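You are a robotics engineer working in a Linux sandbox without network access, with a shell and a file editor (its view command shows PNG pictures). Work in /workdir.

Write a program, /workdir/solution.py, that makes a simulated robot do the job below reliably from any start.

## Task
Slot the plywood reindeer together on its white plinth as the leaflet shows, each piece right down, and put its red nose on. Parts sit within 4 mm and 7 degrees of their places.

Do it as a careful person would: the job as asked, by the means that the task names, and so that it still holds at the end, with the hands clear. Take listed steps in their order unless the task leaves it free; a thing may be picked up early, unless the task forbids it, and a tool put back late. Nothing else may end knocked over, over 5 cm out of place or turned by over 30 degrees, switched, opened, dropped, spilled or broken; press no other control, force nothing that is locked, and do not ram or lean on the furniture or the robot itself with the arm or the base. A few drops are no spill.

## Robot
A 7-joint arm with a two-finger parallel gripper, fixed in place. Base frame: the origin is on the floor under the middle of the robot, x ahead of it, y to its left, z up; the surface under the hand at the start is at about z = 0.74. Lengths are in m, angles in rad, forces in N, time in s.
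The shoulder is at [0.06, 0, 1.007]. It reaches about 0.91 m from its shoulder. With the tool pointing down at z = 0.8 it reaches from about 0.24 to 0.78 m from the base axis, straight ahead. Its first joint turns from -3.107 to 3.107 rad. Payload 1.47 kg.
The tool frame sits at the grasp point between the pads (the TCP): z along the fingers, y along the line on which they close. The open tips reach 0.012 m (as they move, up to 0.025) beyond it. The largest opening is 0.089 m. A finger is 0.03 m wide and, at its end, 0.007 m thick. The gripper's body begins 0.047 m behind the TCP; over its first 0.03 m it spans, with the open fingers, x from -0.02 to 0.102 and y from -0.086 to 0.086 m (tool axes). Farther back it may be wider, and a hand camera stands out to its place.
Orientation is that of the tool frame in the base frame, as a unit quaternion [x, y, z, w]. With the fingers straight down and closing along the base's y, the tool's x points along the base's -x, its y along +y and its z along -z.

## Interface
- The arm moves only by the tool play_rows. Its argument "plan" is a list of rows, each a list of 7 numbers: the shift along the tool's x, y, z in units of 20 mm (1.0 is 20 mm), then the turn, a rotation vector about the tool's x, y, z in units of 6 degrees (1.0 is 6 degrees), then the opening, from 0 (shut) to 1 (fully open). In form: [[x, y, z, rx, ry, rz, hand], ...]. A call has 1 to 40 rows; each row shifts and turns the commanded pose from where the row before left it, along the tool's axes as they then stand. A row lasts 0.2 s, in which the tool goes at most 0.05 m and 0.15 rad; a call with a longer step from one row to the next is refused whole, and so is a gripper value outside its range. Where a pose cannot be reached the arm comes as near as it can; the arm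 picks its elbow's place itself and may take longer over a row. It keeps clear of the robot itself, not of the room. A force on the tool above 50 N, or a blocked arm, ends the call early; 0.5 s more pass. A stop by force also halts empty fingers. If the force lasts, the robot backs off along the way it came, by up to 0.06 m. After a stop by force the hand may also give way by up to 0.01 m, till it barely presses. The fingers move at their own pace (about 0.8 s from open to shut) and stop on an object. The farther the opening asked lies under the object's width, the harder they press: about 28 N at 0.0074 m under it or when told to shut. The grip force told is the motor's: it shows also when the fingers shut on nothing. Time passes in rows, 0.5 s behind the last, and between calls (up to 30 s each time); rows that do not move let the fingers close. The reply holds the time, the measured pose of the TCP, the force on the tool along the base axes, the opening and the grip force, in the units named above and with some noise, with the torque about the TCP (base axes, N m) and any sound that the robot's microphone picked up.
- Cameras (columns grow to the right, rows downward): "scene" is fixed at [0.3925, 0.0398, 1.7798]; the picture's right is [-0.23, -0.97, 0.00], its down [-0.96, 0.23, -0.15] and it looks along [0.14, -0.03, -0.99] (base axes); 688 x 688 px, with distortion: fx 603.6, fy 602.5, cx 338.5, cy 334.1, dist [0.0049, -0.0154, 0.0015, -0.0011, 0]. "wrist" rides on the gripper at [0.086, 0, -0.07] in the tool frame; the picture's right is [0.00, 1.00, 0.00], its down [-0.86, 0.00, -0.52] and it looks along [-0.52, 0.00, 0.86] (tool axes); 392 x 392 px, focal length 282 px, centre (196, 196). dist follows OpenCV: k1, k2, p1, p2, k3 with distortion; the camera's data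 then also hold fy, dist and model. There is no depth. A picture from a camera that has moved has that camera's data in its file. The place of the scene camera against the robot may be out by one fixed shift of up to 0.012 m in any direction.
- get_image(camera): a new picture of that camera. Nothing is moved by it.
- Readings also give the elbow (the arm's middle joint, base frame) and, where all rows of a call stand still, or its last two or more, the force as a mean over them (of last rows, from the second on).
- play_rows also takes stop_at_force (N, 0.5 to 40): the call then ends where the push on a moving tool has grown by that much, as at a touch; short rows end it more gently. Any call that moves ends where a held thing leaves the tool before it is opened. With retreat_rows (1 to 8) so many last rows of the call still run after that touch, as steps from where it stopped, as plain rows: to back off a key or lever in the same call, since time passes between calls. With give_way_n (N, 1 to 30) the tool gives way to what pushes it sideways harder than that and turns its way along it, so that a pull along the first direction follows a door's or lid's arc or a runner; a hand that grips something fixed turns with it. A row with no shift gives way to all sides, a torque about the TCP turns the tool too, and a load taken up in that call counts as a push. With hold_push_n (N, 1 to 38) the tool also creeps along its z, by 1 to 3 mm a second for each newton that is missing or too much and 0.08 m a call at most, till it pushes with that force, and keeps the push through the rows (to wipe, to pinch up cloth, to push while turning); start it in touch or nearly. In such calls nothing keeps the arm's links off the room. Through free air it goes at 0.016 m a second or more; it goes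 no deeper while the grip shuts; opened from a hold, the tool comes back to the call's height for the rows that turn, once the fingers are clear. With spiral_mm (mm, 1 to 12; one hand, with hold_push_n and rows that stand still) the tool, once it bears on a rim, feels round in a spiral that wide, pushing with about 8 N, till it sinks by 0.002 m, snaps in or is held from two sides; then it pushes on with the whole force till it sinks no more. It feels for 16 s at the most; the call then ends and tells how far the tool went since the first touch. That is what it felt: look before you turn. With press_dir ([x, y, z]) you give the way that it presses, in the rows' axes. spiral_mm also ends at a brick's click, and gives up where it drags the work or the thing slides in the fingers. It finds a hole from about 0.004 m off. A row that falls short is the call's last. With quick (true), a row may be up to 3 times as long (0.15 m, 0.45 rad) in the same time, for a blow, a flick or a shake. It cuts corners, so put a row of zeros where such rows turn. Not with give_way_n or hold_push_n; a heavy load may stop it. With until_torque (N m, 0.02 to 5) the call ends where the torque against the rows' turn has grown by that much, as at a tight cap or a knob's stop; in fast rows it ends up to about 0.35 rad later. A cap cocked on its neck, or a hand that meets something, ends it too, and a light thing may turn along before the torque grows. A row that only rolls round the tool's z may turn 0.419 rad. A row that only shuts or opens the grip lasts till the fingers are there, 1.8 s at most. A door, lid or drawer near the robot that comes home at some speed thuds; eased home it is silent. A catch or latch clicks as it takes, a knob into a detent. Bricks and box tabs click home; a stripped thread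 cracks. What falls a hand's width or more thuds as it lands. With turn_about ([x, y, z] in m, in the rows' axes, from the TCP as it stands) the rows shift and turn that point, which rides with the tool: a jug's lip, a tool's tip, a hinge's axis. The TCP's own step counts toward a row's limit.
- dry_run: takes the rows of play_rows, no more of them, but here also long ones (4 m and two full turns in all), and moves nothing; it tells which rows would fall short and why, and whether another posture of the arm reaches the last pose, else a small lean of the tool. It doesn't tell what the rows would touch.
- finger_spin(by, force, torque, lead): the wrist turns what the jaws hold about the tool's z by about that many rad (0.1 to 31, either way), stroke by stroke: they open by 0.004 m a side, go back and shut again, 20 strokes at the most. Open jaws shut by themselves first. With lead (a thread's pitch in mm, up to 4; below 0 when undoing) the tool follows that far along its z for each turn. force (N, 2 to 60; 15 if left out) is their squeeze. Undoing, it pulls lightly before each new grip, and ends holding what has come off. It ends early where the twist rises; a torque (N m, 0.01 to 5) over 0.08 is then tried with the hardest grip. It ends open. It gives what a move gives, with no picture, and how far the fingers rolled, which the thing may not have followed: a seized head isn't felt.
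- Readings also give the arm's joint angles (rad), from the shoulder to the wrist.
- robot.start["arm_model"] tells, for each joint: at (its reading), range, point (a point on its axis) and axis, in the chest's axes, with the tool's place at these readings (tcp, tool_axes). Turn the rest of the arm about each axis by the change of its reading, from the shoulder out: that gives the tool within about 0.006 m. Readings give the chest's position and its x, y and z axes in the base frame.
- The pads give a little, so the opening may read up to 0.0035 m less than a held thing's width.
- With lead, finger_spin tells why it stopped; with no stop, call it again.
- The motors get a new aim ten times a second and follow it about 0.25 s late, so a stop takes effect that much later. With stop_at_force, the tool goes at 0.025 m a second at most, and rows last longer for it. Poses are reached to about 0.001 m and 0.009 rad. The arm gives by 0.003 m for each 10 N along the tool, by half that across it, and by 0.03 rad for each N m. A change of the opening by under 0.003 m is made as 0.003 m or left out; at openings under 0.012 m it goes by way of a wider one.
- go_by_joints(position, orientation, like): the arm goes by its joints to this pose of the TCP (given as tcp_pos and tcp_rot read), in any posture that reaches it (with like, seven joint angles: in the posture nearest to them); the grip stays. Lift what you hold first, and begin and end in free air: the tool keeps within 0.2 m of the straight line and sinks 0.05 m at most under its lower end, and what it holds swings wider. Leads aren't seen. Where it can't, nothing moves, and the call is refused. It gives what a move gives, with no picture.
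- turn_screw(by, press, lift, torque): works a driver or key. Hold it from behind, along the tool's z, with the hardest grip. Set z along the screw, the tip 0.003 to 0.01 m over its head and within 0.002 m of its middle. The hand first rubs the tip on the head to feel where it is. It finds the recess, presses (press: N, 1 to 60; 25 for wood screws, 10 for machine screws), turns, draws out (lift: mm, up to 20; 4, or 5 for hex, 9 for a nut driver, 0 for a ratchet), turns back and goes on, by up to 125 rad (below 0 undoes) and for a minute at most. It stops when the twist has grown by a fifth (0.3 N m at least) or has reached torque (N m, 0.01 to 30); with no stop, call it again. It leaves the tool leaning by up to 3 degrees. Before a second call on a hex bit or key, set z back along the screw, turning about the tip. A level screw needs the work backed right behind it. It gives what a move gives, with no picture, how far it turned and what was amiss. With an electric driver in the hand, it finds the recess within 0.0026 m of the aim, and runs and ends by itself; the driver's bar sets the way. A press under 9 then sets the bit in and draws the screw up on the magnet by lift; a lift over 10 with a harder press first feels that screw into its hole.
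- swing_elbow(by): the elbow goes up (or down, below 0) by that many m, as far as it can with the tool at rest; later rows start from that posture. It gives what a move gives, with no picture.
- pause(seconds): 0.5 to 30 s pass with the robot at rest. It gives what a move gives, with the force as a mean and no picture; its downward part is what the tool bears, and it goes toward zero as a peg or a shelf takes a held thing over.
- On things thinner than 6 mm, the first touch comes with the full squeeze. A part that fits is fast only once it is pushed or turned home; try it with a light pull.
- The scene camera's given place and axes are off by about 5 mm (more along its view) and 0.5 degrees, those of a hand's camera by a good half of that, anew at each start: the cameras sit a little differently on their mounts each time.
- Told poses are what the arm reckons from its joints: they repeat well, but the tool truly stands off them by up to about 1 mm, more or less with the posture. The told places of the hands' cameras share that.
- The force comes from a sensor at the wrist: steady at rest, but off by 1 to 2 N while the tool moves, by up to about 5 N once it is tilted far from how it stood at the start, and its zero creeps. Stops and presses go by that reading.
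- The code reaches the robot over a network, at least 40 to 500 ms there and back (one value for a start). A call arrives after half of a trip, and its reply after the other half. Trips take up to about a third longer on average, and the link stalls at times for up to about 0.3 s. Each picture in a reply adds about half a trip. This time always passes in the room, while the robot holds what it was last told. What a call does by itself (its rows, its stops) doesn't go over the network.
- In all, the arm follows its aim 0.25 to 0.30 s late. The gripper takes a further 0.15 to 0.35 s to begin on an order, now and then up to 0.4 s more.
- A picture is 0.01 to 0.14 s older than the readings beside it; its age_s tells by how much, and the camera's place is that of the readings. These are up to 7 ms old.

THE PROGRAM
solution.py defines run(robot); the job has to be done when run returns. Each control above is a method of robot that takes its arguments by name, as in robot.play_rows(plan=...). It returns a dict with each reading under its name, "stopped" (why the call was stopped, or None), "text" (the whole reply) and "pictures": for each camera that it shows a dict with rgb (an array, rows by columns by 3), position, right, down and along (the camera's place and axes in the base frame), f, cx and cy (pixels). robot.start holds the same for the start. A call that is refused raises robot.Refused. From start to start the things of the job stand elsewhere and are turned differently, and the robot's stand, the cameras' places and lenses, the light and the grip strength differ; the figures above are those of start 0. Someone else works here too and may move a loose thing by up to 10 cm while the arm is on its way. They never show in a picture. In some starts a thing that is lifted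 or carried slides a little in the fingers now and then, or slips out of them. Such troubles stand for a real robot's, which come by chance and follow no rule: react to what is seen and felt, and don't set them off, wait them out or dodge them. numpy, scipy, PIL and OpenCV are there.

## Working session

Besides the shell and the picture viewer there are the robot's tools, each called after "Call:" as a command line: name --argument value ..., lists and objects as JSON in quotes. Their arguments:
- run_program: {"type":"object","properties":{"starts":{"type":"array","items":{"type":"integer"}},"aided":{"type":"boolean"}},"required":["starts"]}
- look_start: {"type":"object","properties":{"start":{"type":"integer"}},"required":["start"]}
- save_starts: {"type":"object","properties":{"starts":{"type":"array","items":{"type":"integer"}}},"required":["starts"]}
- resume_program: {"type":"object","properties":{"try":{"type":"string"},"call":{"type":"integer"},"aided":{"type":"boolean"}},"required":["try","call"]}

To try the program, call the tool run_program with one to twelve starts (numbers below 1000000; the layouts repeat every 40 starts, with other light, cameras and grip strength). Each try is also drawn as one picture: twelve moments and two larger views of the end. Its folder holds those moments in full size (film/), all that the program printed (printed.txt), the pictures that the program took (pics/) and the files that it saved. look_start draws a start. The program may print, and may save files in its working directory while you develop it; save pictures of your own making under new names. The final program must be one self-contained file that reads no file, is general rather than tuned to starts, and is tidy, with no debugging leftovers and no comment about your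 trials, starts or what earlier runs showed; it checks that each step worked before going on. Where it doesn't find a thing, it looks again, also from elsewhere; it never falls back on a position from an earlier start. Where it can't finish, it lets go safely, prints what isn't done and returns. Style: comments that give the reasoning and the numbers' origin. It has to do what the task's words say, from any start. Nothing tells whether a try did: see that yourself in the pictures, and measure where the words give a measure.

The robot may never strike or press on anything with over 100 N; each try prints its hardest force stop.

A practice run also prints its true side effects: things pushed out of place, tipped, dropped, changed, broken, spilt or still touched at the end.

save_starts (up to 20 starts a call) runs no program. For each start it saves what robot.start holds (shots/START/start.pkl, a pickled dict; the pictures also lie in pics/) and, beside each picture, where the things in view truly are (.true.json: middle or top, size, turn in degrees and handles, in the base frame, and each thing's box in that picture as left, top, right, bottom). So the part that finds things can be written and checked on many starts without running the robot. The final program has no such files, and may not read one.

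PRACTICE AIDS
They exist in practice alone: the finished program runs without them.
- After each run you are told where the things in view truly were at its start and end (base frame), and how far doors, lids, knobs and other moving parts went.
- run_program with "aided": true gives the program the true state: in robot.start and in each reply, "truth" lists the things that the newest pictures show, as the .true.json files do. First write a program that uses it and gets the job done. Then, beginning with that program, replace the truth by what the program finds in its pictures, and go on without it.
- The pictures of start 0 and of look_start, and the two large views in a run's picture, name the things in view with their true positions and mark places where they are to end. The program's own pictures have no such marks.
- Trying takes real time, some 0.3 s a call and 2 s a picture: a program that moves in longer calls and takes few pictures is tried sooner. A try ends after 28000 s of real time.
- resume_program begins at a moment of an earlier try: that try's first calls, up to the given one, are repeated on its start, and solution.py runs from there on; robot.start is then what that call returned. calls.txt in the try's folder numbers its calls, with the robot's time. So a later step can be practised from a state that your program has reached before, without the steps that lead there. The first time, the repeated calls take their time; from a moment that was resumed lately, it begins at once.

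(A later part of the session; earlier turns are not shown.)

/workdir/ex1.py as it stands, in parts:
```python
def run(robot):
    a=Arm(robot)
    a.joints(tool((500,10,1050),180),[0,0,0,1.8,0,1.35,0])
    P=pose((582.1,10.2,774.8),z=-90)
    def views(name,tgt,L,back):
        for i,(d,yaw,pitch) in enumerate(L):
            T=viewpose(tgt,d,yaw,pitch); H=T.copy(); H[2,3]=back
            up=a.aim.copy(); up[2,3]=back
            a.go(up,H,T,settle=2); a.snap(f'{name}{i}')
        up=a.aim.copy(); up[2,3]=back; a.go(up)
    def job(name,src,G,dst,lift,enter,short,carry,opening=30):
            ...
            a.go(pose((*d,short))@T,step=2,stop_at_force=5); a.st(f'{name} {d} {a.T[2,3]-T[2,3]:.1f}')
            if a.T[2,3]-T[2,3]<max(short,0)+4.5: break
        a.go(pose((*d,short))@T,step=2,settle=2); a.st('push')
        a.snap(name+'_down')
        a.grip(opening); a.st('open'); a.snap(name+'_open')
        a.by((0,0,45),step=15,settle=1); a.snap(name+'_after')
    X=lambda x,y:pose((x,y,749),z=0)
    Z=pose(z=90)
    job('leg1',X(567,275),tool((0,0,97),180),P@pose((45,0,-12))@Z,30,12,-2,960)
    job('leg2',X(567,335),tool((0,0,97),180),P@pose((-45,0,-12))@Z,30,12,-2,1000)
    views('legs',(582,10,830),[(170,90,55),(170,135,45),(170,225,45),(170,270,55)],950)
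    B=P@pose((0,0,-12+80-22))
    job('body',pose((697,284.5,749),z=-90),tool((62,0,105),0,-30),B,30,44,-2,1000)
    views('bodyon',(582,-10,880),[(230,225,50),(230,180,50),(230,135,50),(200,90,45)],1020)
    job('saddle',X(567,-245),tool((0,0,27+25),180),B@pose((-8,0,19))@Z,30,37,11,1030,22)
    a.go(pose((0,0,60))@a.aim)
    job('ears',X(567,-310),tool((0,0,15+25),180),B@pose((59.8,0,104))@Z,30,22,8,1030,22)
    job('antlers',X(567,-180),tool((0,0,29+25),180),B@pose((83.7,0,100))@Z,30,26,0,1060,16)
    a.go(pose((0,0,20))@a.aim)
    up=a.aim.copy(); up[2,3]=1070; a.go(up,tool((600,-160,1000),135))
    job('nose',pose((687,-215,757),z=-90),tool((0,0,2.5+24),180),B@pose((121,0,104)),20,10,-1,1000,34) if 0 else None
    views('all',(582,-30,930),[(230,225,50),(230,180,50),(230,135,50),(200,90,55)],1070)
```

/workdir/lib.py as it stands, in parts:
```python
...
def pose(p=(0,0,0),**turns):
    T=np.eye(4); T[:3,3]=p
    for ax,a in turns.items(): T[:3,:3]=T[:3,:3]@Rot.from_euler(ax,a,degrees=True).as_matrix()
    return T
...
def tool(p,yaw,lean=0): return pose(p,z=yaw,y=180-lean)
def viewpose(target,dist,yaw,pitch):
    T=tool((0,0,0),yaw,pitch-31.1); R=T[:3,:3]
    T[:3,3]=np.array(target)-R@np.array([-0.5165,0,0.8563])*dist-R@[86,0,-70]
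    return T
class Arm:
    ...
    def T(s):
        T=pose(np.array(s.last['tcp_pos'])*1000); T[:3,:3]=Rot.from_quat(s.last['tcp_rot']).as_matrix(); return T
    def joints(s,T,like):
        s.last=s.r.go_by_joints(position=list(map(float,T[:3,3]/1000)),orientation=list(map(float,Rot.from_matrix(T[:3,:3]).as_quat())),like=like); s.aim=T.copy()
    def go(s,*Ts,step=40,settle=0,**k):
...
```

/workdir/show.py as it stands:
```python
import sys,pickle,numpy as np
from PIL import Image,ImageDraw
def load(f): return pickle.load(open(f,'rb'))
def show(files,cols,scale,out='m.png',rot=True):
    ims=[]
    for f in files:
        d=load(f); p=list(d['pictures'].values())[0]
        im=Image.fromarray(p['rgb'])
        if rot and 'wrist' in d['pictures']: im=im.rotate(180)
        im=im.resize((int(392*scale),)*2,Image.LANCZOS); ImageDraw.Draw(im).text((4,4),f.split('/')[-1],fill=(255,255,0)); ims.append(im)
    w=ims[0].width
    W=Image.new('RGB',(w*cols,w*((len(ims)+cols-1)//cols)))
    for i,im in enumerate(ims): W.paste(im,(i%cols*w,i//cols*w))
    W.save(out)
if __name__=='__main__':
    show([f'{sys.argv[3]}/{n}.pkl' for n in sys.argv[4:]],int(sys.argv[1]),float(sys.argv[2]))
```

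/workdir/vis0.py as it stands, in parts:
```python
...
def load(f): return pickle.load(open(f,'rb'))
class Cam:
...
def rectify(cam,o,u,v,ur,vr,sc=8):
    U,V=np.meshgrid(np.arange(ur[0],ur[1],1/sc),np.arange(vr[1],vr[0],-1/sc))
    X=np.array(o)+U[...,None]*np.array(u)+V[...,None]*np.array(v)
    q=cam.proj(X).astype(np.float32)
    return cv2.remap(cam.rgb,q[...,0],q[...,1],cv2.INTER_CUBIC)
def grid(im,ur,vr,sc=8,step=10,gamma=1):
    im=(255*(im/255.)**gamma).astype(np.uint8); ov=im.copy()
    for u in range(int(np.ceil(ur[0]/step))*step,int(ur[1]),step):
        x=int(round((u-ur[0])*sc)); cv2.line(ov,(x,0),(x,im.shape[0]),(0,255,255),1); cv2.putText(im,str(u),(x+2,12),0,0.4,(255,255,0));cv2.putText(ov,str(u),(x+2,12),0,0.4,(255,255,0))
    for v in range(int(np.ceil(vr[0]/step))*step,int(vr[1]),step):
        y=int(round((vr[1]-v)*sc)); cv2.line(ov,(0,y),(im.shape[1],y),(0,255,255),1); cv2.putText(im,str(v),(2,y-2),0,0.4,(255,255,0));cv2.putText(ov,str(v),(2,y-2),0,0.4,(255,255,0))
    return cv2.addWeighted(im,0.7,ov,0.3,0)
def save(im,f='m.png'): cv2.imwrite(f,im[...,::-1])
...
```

```bash
cd /workdir; head -40 runs/012_start0/printed.txt
```

```text
around   8.8 [567.5 275.  846.3] [0.5 0.  0.3] [-0.1, 0.2, 0.3] [-0.02, -0.02, 0.0] 0.03 0.1  
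grip     10.2 [567.5 274.9 846.4] [ 0.5 -0.1  0.4] [0.0, 0.0, 0.3] [0.0, 0.0, -0.01] 0.0088 28.0  
lift     11.5 [567.2 275.3 876. ] [0.2 0.3 0. ] [0.1, 0.2, 0.0] [-0.04, 0.03, -0.01] 0.0088 28.2  
hover    16.9 [582.4 -34.9 875.2] [ 0.3 -0.1 -0.6] [0.1, 0.0, -0.1] [0.01, 0.0, -0.01] 0.0088 27.7  
leg1 (0, 0) 0.4 20.6 [582.7 -35.  860.2] [ 0.6 -0.2  0. ] [-0.2, 0.1, 0.5] [-0.03, -0.01, 0.0] 0.0088 28.0 stopped in row 9: the force on the tool changed by as much a 
push     22.0 [582.8 -35.  860.2] [ 0.7 -0.2  2.4] [-1.5, 0.2, 3.7] [-0.02, 0.07, 0.0] 0.0088 27.8  
open     24.0 [582.7 -35.  860.2] [ 0.6 -0.2  2.4] [0.2, 0.2, 0.0] [-0.02, 0.03, 0.0] 0.0304 0.0  
around   31.5 [567.7 335.1 845.8] [ 0.7  0.1 -0.2] [-0.1, 0.0, -0.1] [0.01, -0.02, 0.0] 0.0304 0.1  
grip     32.9 [567.6 335.1 845.9] [ 0.6  0.1 -0.1] [-0.2, 0.1, 0.2] [-0.01, 0.0, 0.0] 0.0088 28.0  
lift     34.2 [567.1 334.8 875.1] [ 0.1 -0.2 -0.9] [-0.3, 0.1, -0.4] [-0.01, -0.03, 0.0] 0.0088 27.2  
hover    39.8 [582.6  55.5 875.5] [ 0.5  0.3 -0.3] [-0.1, 0.1, -0.4] [-0.01, -0.02, 0.0] 0.0088 27.5  
leg2 (0, 0) 0.2 43.3 [582.9  55.6 860. ] [0.8 0.4 2.2] [-1.2, -0.1, 3.8] [0.0, 0.07, -0.01] 0.0088 28.3  
push     44.5 [583.   55.7 860. ] [0.9 0.5 2.2] [-1.3, 0.0, 4.0] [-0.02, 0.07, -0.01] 0.0088 28.0  
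open     46.3 [582.9  55.6 860. ] [0.8 0.4 2.2] [0.0, 0.1, 0.0] [0.0, -0.01, 0.0] 0.0304 0.1  
around   68.9 [697.3 222.8 853.4] [ 0.3  0.3 -0.6] [0.1, 0.9, 1.2] [-0.23, 0.04, -0.01] 0.0304 0.1  
grip     70.3 [697.3 222.8 853.5] [ 0.3  0.3 -0.5] [0.1, 0.7, 1.4] [-0.19, 0.02, -0.01] 0.0092 28.2  
lift     71.6 [697.5 222.5 883.1] [ 0.5  0.  -0.9] [0.7, 0.9, 0.3] [-0.23, 0.09, 0.02] 0.0092 27.9  
hover    76.6 [582.5 -51.8 973.2] [ 0.4  0.  -0.6] [0.2, 0.8, 0.3] [-0.21, 0.04, 0.0] 0.0092 27.4  
body (0, 0) -0.3 83.7 [582.2 -52.4 925.5] [ 0.1 -0.6  1.7] [-1.0, 0.6, 4.8] [-0.15, 0.15, 0.04] 0.0092 27.5  
push     84.9 [582.3 -52.5 925.5] [ 0.2 -0.7  1.7] [-1.0, 0.7, 4.8] [-0.19, 0.11, 0.02] 0.0092 27.8  
open     86.8 [582.3 -52.4 925.5] [ 0.2 -0.6  1.7] [0.1, 0.9, 1.3] [-0.23, 0.03, -0.01] 0.0304 0.1  
t: 93.9
tcp_pos: [0.6454, 0.0066, 1.0183]
tcp_rot: [0.978, 0.13, -0.161, 0.021]
ft_force: [-0.2, 0.2, -0.2]
wrist_torque: [-0.02, -0.01, 0.0]
width: 0.0304
grip_force: 0.0
joint angles: [0.019, 1.002, 0.141, 0.337, -0.192, 2.126, -0.223]
elbow: [0.3348, 0.0131, 1.1208]
out of reach, approached as far as the arm can: row 6 (row 6: the arm is stretched; short by 0.01 m and 0.14 rad)
joints allow a turn about the tool's z of: [3.316, -2.793]
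chest position: [0.0, 0.0001, 1.007]
chest axes: [[1.0, 0.0, 0.0], [0.0, 1.0, 0.0], [0.0, 0.0, 1.0]] [[ 9.46085359e-01 -1.22464680e-16 -3.23917418e-01  6.54147862e+02]
 [-1.15862041e-16 -1.00000000e+00  3.96684429e-17 -1.00000000e+01]
 [-3.23917418e-01  0.00000000e+00 -9.46085359e-01  9.89481718e+02]
 [ 0.00000000e+00  0.00000000e+00  0.00000000e+00  1.00000000e+00]]
```

```bash
cd /workdir; tail -6 runs/012_start0/calls.txt; cat >> lib.py <<'E'
def slack(T):
    d=T[:3,3]-247*T[:3,2]-[60,0,1007]; a=d@T[:3,2]; b=np.sqrt(d@d-a*a)
    return 649-np.hypot(a,b-76)
E
python3 - <<'E'
from lib import *
s=open('ex1.py').read()
i=s.index("    job('leg1'"); j=s.index("    B=P@")
s=s[:i]+s[j:]
s=s.replace("    a.joints(tool((500,10,1050),180),[0,0,0,1.8,0,1.35,0])","    a.hand=1; a.joints(tool((560,-30,1040),90),[0,0,0,1.8,0,1.35,1.5])")
s=s.replace("    job('body',pose((697,284.5,749),z=-90),tool((62,0,105),0,-30),B,30,44,-2,1000)\n","")
s=s.replace("views('bodyon',(582,-10,880),[(230,225,50),(230,180,50),(230,135,50),(200,90,45)],1020)","""a.go(tool((560,-30,1030),30))
    views('bodyon',(582,-10,890),[(230,20,60),(200,45,50),(200,90,45)],1020)
    views('head',(582,-80,935),[(140,25,60),(130,90,40),(130,135,40)],1020)""")
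i=s.index("    a.go(pose((0,0,20))@a.aim)")
s=s[:i]+'''    up=a.aim.copy(); up[2,3]=1050; a.go(up,tool((600,-160,1000),135))
    job('nose',pose((687,-215,757),z=-90),tool((0,0,2.5+24),180),B@pose((121,0,104)),20,10,-1,970,34)
    a.hand=1
    views('all',(582,-30,930),[(200,90,55),(230,60,55),(250,20,65)],1070)
'''
open('ex1.py','w').write(s)
for t,L in [((582,-10,890),[(230,20,60),(200,45,50),(200,90,45)]),((582,-80,935),[(140,25,60),(130,90,40),(130,135,40)]),((582,-30,930),[(200,90,55),(230,60,55),(250,20,65)])]:
    for l in L: T=viewpose(t,*l); print(np.round(T[:3,3]),round(slack(T)))
E
cat lib.py ex1.py > solution.py
```

```text
59 86.9 s get_image
60 88.3 s play_rows
61 88.4 s get_image
62 91.8 s play_rows
63 91.9 s get_image
64 93.9 s play_rows
[497. -41. 985.] 337
[547. -45. 980.] 234
[582. -51. 984.] 141
[571. -85. 985.] 257
[582. -68. 979.] 143
[573. -71. 979.] 124
[ 582.  -87. 1016.] 112
[ 541. -101. 1033.] 185
[ 473.  -70. 1026.] 344
```

Call:
resume_program --try "runs/012_start0" --call 62 --aided true

```text
start 0: the program ran to its end; ended at 149 s after 41 calls; force stops 0; side effects: none; picture: runs/013_start0/film.png
truly, at the start (base frame, m): pair of reindeer legs middle [0.567, 0.335, 0.8], turned -90.0 degrees; pair of reindeer legs middle [0.567, 0.275, 0.8], turned -90.0 degrees; reindeer body middle [0.697, 0.262, 0.812], turned -90.0 degrees; reindeer saddle middle [0.567, -0.245, 0.772], turned -90.0 degrees; reindeer ears middle [0.567, -0.31, 0.764], turned -90.0 degrees; reindeer antlers middle [0.567, -0.18, 0.794], turned -90.0 degrees; reindeer nose middle [0.687, -0.215, 0.766], turned -90.0 degrees; reindeer plinth middle [0.582, 0.01, 0.762], turned -90.0 degrees; reindeer work board middle [0.637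, 0.01, 0.752], turned -90.0 degrees
truly, at the end (base frame, m): pair of reindeer legs middle [0.583, 0.055, 0.814], turned -90.0 degrees; pair of reindeer legs middle [0.582, -0.035, 0.814], turned -90.0 degrees; reindeer body middle [0.582, -0.013, 0.884], turned -90.0 degrees; reindeer saddle middle [0.583, 0.018, 0.865], turned -90.0 degrees; reindeer ears middle [0.557, -0.321, 0.762], turned 172.0 degrees; reindeer antlers middle [0.567, -0.18, 0.794], turned -90.0 degrees; reindeer nose middle [0.687, -0.215, 0.766], turned -90.0 degrees; reindeer plinth middle [0.582, 0.01, 0.762], turned -90.0 degrees; reindeer work board middle [0.637, 0.01, 0.752], turned -90.0 degrees
around   121.4 [ 567.  -244.8  801.4] [0.  0.2 0.4] [0.0, 0.2, 0.0] [-0.03, 0.01, -0.01] 0.0224 0.1  
grip     122.6 [ 567.1 -244.7  801.5] [0.1 0.3 0.5] [-0.1, 0.5, -0.1] [-0.05, 0.0, -0.01] 0.0088 27.6  
lift     123.9 [ 567.1 -244.3  831.9] [0.1 0.7 0.9] [0.1, 0.2, -0.5] [-0.03, 0.01, -0.02] 0.0088 27.6  
hover    129.5 [582.3  18.1 933. ] [ 0.2 -0.1  0.2] [-0.3, 0.5, -0.5] [-0.07, -0.05, 0.0] 0.0088 28.1  
saddle (0, 0) 12.7 134.3 [583.   18.2 904.5] [0.9 0.  1.7] [0.1, 0.6, 1.8] [-0.18, 0.03, 0.0] 0.0088 27.9  
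push     135.5 [582.9  18.1 904.4] [ 0.8 -0.1  1.6] [0.0, 0.2, 1.5] [-0.15, -0.02, 0.01] 0.0088 28.2  
open     136.8 [582.9  18.4 904.3] [0.8 0.2 1.5] [-0.1, 0.9, 2.3] [-0.13, 0.01, 0.0] 0.022 0.1  
around   144.9 [ 566.9 -310.8  790.3] [-0.1 -0.8  1.3] [0.0, 0.5, -0.3] [-0.08, 0.01, 0.0] 0.0224 0.1  
grip     146.3 [ 566.9 -310.7  790.3] [-0.1 -0.7  1.3] [-0.1, 0.9, -0.3] [-0.07, -0.02, 0.01] 0.0092 27.9  
lift     147.6 [ 566.7 -311.   820.6] [-0.3 -1.   1.6] [-0.1, 0.2, -0.2] [-0.02, 0.01, -0.01] 0.0092 27.5  
t: 149.4
tcp_pos: [0.5668, -0.3054, 0.9909]
tcp_rot: [1.0, 0.0, -0.001, 0.002]
ft_force: [-0.2, 0.1, -0.4]
wrist_torque: [0.0, -0.02, 0.0]
width: 0.0
grip_force: 20.4
joint angles: [-0.375, 0.417, -0.213, 1.431, 0.086, 1.302, -0.595]
elbow: [0.21, -0.0708, 1.2539]
joints allow a turn about the tool's z of: [3.84, -2.618]
chest position: [0.0, 0.0001, 1.007]
chest axes: [[1.0, 0.0, 0.0], [0.0, 1.0, 0.0], [0.0, 0.0, 1.0]]
heard: thud
stopped in row 7: the held thing left the tool; the commanded pose is now the measured one [[ 1.00000000e+00 -1.22464680e-16 -1.22464680e-16  5.82100000e+02]
 [-1.22464680e-16 -1.00000000e+00  1.49975978e-32 -4.96000000e+01]
 [-1.22464680e-16  0.00000000e+00 -1.00000000e+00  9.90900000e+02]
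 [ 0.00000000e+00  0.00000000e+00  0.00000000e+00  1.00000000e+00]]
```

```bash
cd /workdir; python3 show.py 4 1.2 runs/013_start0 saddle_grip saddle_hover saddle_down saddle_after ears_pre ears_grip bodyon0 head0
```

```text
(no output)
```

View /workdir/m.png

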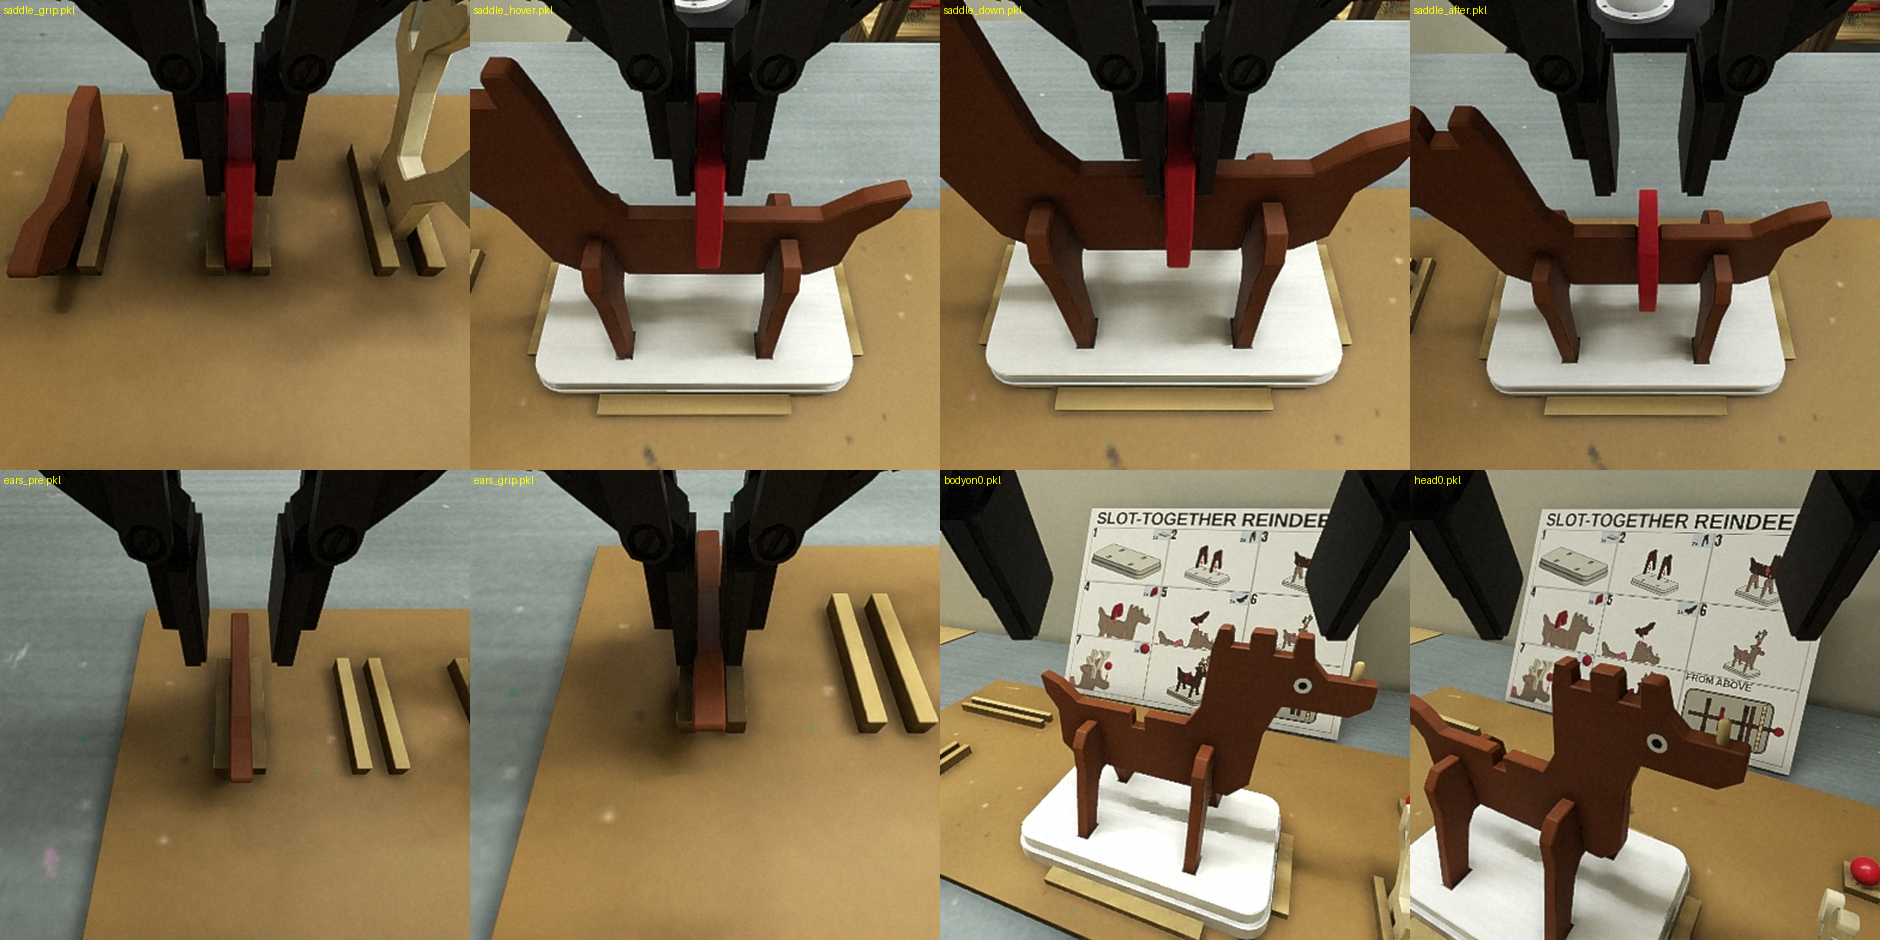

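View /workdir/runs/013_start0/film.png

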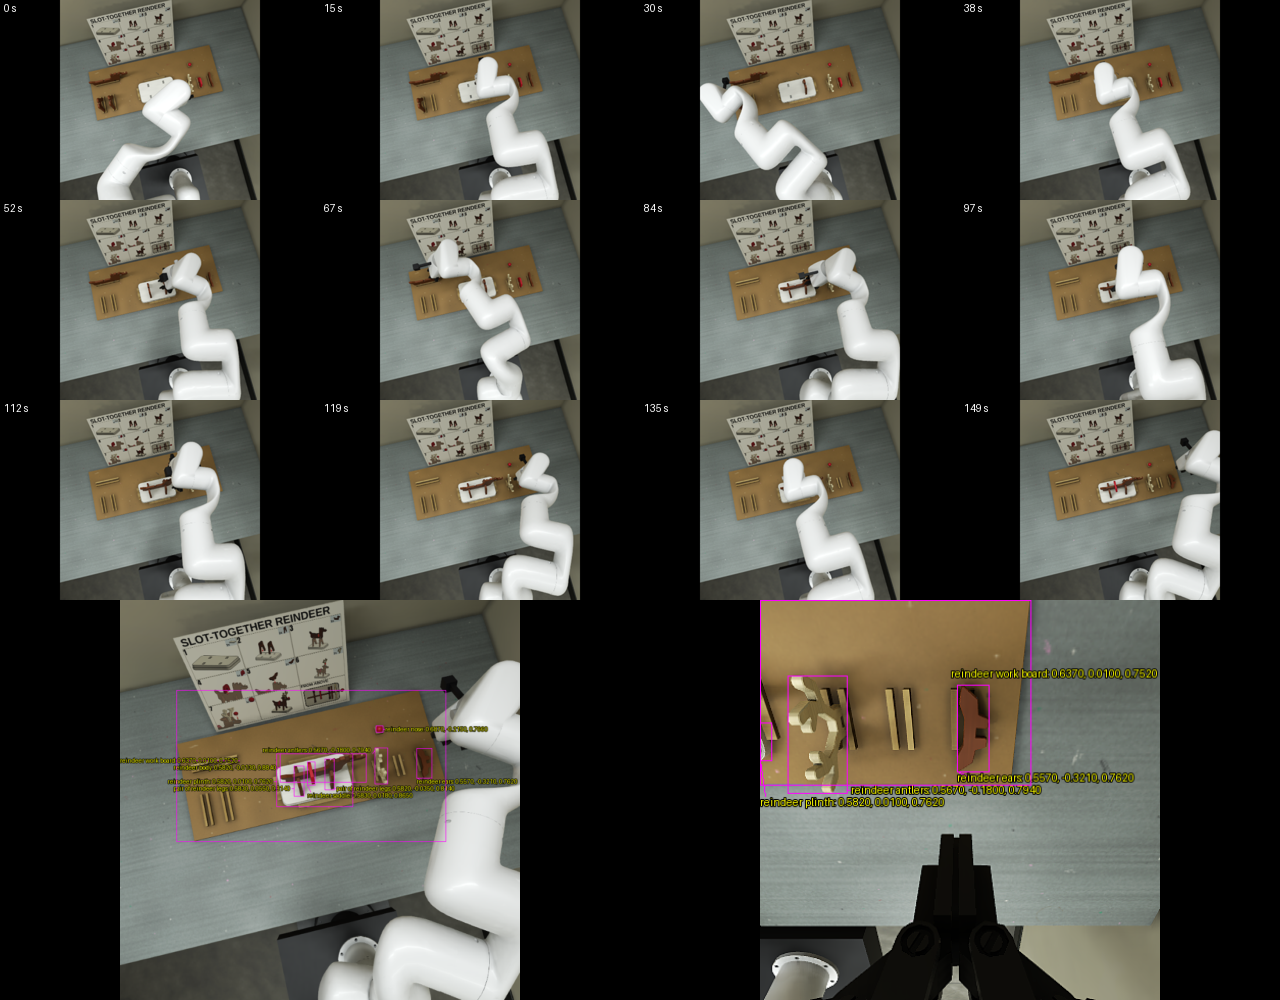

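```bash
mkdir -p /workdir/src; cd /workdir; cat > src/a_geom.py <<'E'
import cv2
import numpy as np
from scipy.spatial.transform import Rotation

# ----------------------------------------------------------------------------------------------
# Poses: 4 x 4 matrices, in millimetres and degrees
# ----------------------------------------------------------------------------------------------

inv = np.linalg.inv


def pose(place=(0, 0, 0), **turns):
    """A pose at place, turned about its own axes in the order given: pose(p, z=90, y=10)."""
    T = np.eye(4)
    T[:3, 3] = place
    for axis, angle in turns.items():
        T[:3, :3] = T[:3, :3] @ Rotation.from_euler(axis, angle, degrees=True).as_matrix()
    return T


def twisted(twist):
    """The pose for a shift and a rotation vector (six numbers)."""
    T = pose(twist[:3])
    T[:3, :3] = Rotation.from_rotvec(twist[3:], degrees=True).as_matrix()
    return T


def twist_of(T):
    return np.r_[T[:3, 3], Rotation.from_matrix(T[:3, :3]).as_rotvec(degrees=True)]


def apply(T, points):
    return np.asarray(points, float) @ T[:3, :3].T + T[:3, 3]


def unit(v):
    return v / (np.linalg.norm(v, axis=-1, keepdims=True) + 1e-12)


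def dot(a, b):
    return (a * b).sum(-1)


def heading(direction):
    return np.degrees(np.arctan2(direction[1], direction[0]))


def wrap(angle):
    return (angle + 180) % 360 - 180


# ----------------------------------------------------------------------------------------------
# Shapes: what they hide, and which of their edges a camera sees
# ----------------------------------------------------------------------------------------------

class Plate:
    """An outline in the x-z plane, given anticlockwise, with a thickness along y."""

    def __init__(self, outline, thick=9.0, bevel=0.5):
        self.outline = np.array(outline, float)
        self.half, self.bevel = thick / 2, bevel
        low, high = self.outline.min(0), self.outline.max(0)
        self.centre = np.array([(low[0] + high[0]) / 2, 0, (low[1] + high[1]) / 2])
        self.radius = np.hypot(np.linalg.norm(high - low) / 2, self.half)
        corners = np.insert(self.outline, 1, 0, axis=1)
        sides = np.roll(corners, -1, 0) - corners
        across = np.array([0, 1.0, 0])
        normals = unit(np.cross(across, sides))
        rows = []  # point, direction, the normals of the two faces that meet there, convex
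        for i, (corner, side, normal) in enumerate(zip(corners, sides, normals)):
            length = np.linalg.norm(side)
            # Samples stay 1 mm off the corners, where the picture's blur bends an edge.
            for s in np.arange(1.25 + (length - 2.5) % 1.5 / 2, length - 1, 1.5):
                for face in (across, -across):
                    point = corner + side * s / length + face * (self.half - bevel) - normal * bevel
                    rows.append([*point, *unit(side), *normal, *face, 1, i])
            convex = dot(normals[i - 1], side) < 0
            for y in np.linspace(-0.55, 0.55, 5) * self.half:
                rows.append([*(corner + across * y), *across, *normal, *normals[i - 1], convex, i + 100])
        self.samples = np.array(rows)

    def contains(self, xz):
        a, b = self.outline, np.roll(self.outline, -1, 0)
        x, z = xz[:, :1], xz[:, 1:]
        crossing = a[:, 0] + (z - a[:, 1]) * (b[:, 0] - a[:, 0]) / (b[:, 1] - a[:, 1] + 1e-9)
        return (((a[:, 1] > z) != (b[:, 1] > z)) & (x < crossing)).sum(1) % 2 == 1

    def hides(self, eye, points):
        """Whether the plate lies between each point and the eye."""
        ray = eye - points
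        t = np.sort((np.array([-self.half, self.half]) - points[:, 1:2]) / (ray[:, 1:2] + 1e-9))
        t = np.clip(t, 0, 1)
        near = np.linalg.norm(np.cross(self.centre - points, unit(ray)), axis=1) < self.radius
        hidden = near & (t[:, 1] > t[:, 0])
        p = (points + ray * t[:, :1])[hidden][:, ::2]
        d = (ray * (t[:, 1:] - t[:, :1]))[hidden][:, None, ::2]
        side = np.roll(self.outline, -1, 0) - self.outline
        gap = self.outline - p[:, None]
        det = d[..., 0] * side[:, 1] - d[..., 1] * side[:, 0] + 1e-12
        s = (gap[..., 0] * side[:, 1] - gap[..., 1] * side[:, 0]) / det
        u = (gap[..., 0] * d[..., 1] - gap[..., 1] * d[..., 0]) / det
        hidden[hidden] = ((s > 0) & (s < 1) & (u >= 0) & (u < 1)).any(1) | self.contains(p)
        return hidden

    def edges(self, eye):
        """Visible edge points, their outward normals across the line of sight, and which of them
        lie on the silhouette (the others are creases between two visible faces)."""
        point, along, n1, n2, convex, tag = np.split(self.samples, [3, 6, 9, 12, 13], axis=1)
        sight = unit(eye - point)
        c1, c2 = dot(n1, sight), dot(n2, sight)
        rim = (c1 * c2 < 0) & (convex[:, 0] > 0)
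        # A crease shows if its faces differ by 25 degrees and neither is seen nearly edge on.
        crease = (np.minimum(c1, c2) > 0.25) & (dot(n1, n2) < 0.9)
        out = unit(np.cross(along, sight))
        out *= np.where(dot(out, n1 + n2) < 0, -1, 1)[:, None]
        bevel = self.bevel * (along[:, 1:2] == 0)
        point = point + bevel * np.where(rim[:, None], out, unit(n1 + n2))
        keep = rim | crease
        free = np.where(rim[:, None], out, unit(n1 + n2))
        keep[keep] = ~self.hides(eye, (point + 0.7 * free)[keep])
        self.tag = tag[keep, 0]
        return point[keep], out[keep], rim[keep]
E
cat > src/models0.py <<'E'
def mirrored(half): return half+[(-x,z) for x,z in reversed(half)]
LEGS=[(8.5,58),(15,49),(26,13),(26,2),(28,0),(40,0),(42,2),(42,12),(30,68),(28.5,93),(21,102),(6.5,102),(5,100),(5,80)]
SADDLE=[(5,25),(5,1.5),(6.5,0),(27,0),(29,2),(28.7,27),(18,46)]
EARS=[(5,12),(5,1.5),(6.5,0),(13,0),(17,10),(34,14.5),(44.5,29.5),(27.5,31),(14.5,25)]
ANTLERS=[(5,14.3),(5,1.5),(6.5,0),(15.5,0),(15.5,26),(24.5,41),(45,49.5),(52.3,66),(50.5,69),(47.5,70.5),(44,70),(41.5,66.5),(37.5,56),(31,53.2),(29.5,57),(32,65),(28.7,87),(26.5,90),(23.5,91),(20.5,89.5),(19,86),(21,73),(14,76.5),(10.5,76),(8.3,73),(9.5,68),(19.5,59.5),(18,48),(5.5,27)]
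BODY=[(-65,0),(-51.5,0),(-50,1.5),(-50,22),(-40,22),(-40,1.5),(-38.5,0),(38.5,0),(40,1.5),(40,22),(50,22),(50,1.5),(51.5,0),(60,0),(75.5,17.5),(79,61),(87,83.5),(123.5,84),(132.5,91),(132,104),(108.5,104),(99.5,113),(97,126),(90,126),(88.7,124),(88.7,114),(78.7,114),(78.7,124),(77.4,126),(66,126),(64.7,124),(64.7,116),(54.7,116),(54.7,124),(53.4,126),(44.7,126),(41,108),(38.3,70),(28.3,56),(-1.5,56),(-3,54),(-3,44),(-13,44),(-13,54),(-14.5,56),(-58.5,56),(-73,69.5),(-87.5,74.5),(-86,60.5),(-77.3,47.5),(-79,14)]
E
cat > t6.py <<'E'
from vis0 import *
corr=np.array([1.45,-.84,.48,-.02,-.03,-.15])
M=np.array([[0,1,0],[-.8563,0,-.5165],[-.5165,0,.8563]]).T
def L(f):
    d=load(f'runs/{f}.pkl'); p=d['pictures']['wrist']
    p["position"]=d["tcp_pos"]+np.array([p["right"],p["down"],p["along"]]).T@M.T@[.086,0,-.07]
    return Cam(p,corr)
ur=(-95,140);vr=(-10,132)
a=grid(rectify(L('013_start0/bodyon0'),[582.1-4.5,9.7,820.8],[0,-1,0],[0,0,1],ur,vr,5),ur,vr,5,gamma=.6)
ur=(30,140);vr=(70,132)
b=grid(rectify(L('013_start0/head0'),[582.1-4.5,9.7,820.8],[0,-1,0],[0,0,1],ur,vr,10),ur,vr,10,gamma=.6)
b=cv2.copyMakeBorder(b,0,0,0,a.shape[1]-b.shape[1],0)
save(np.vstack([a,b]))
E
python3 t6.py
```

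```text
(no output)
```

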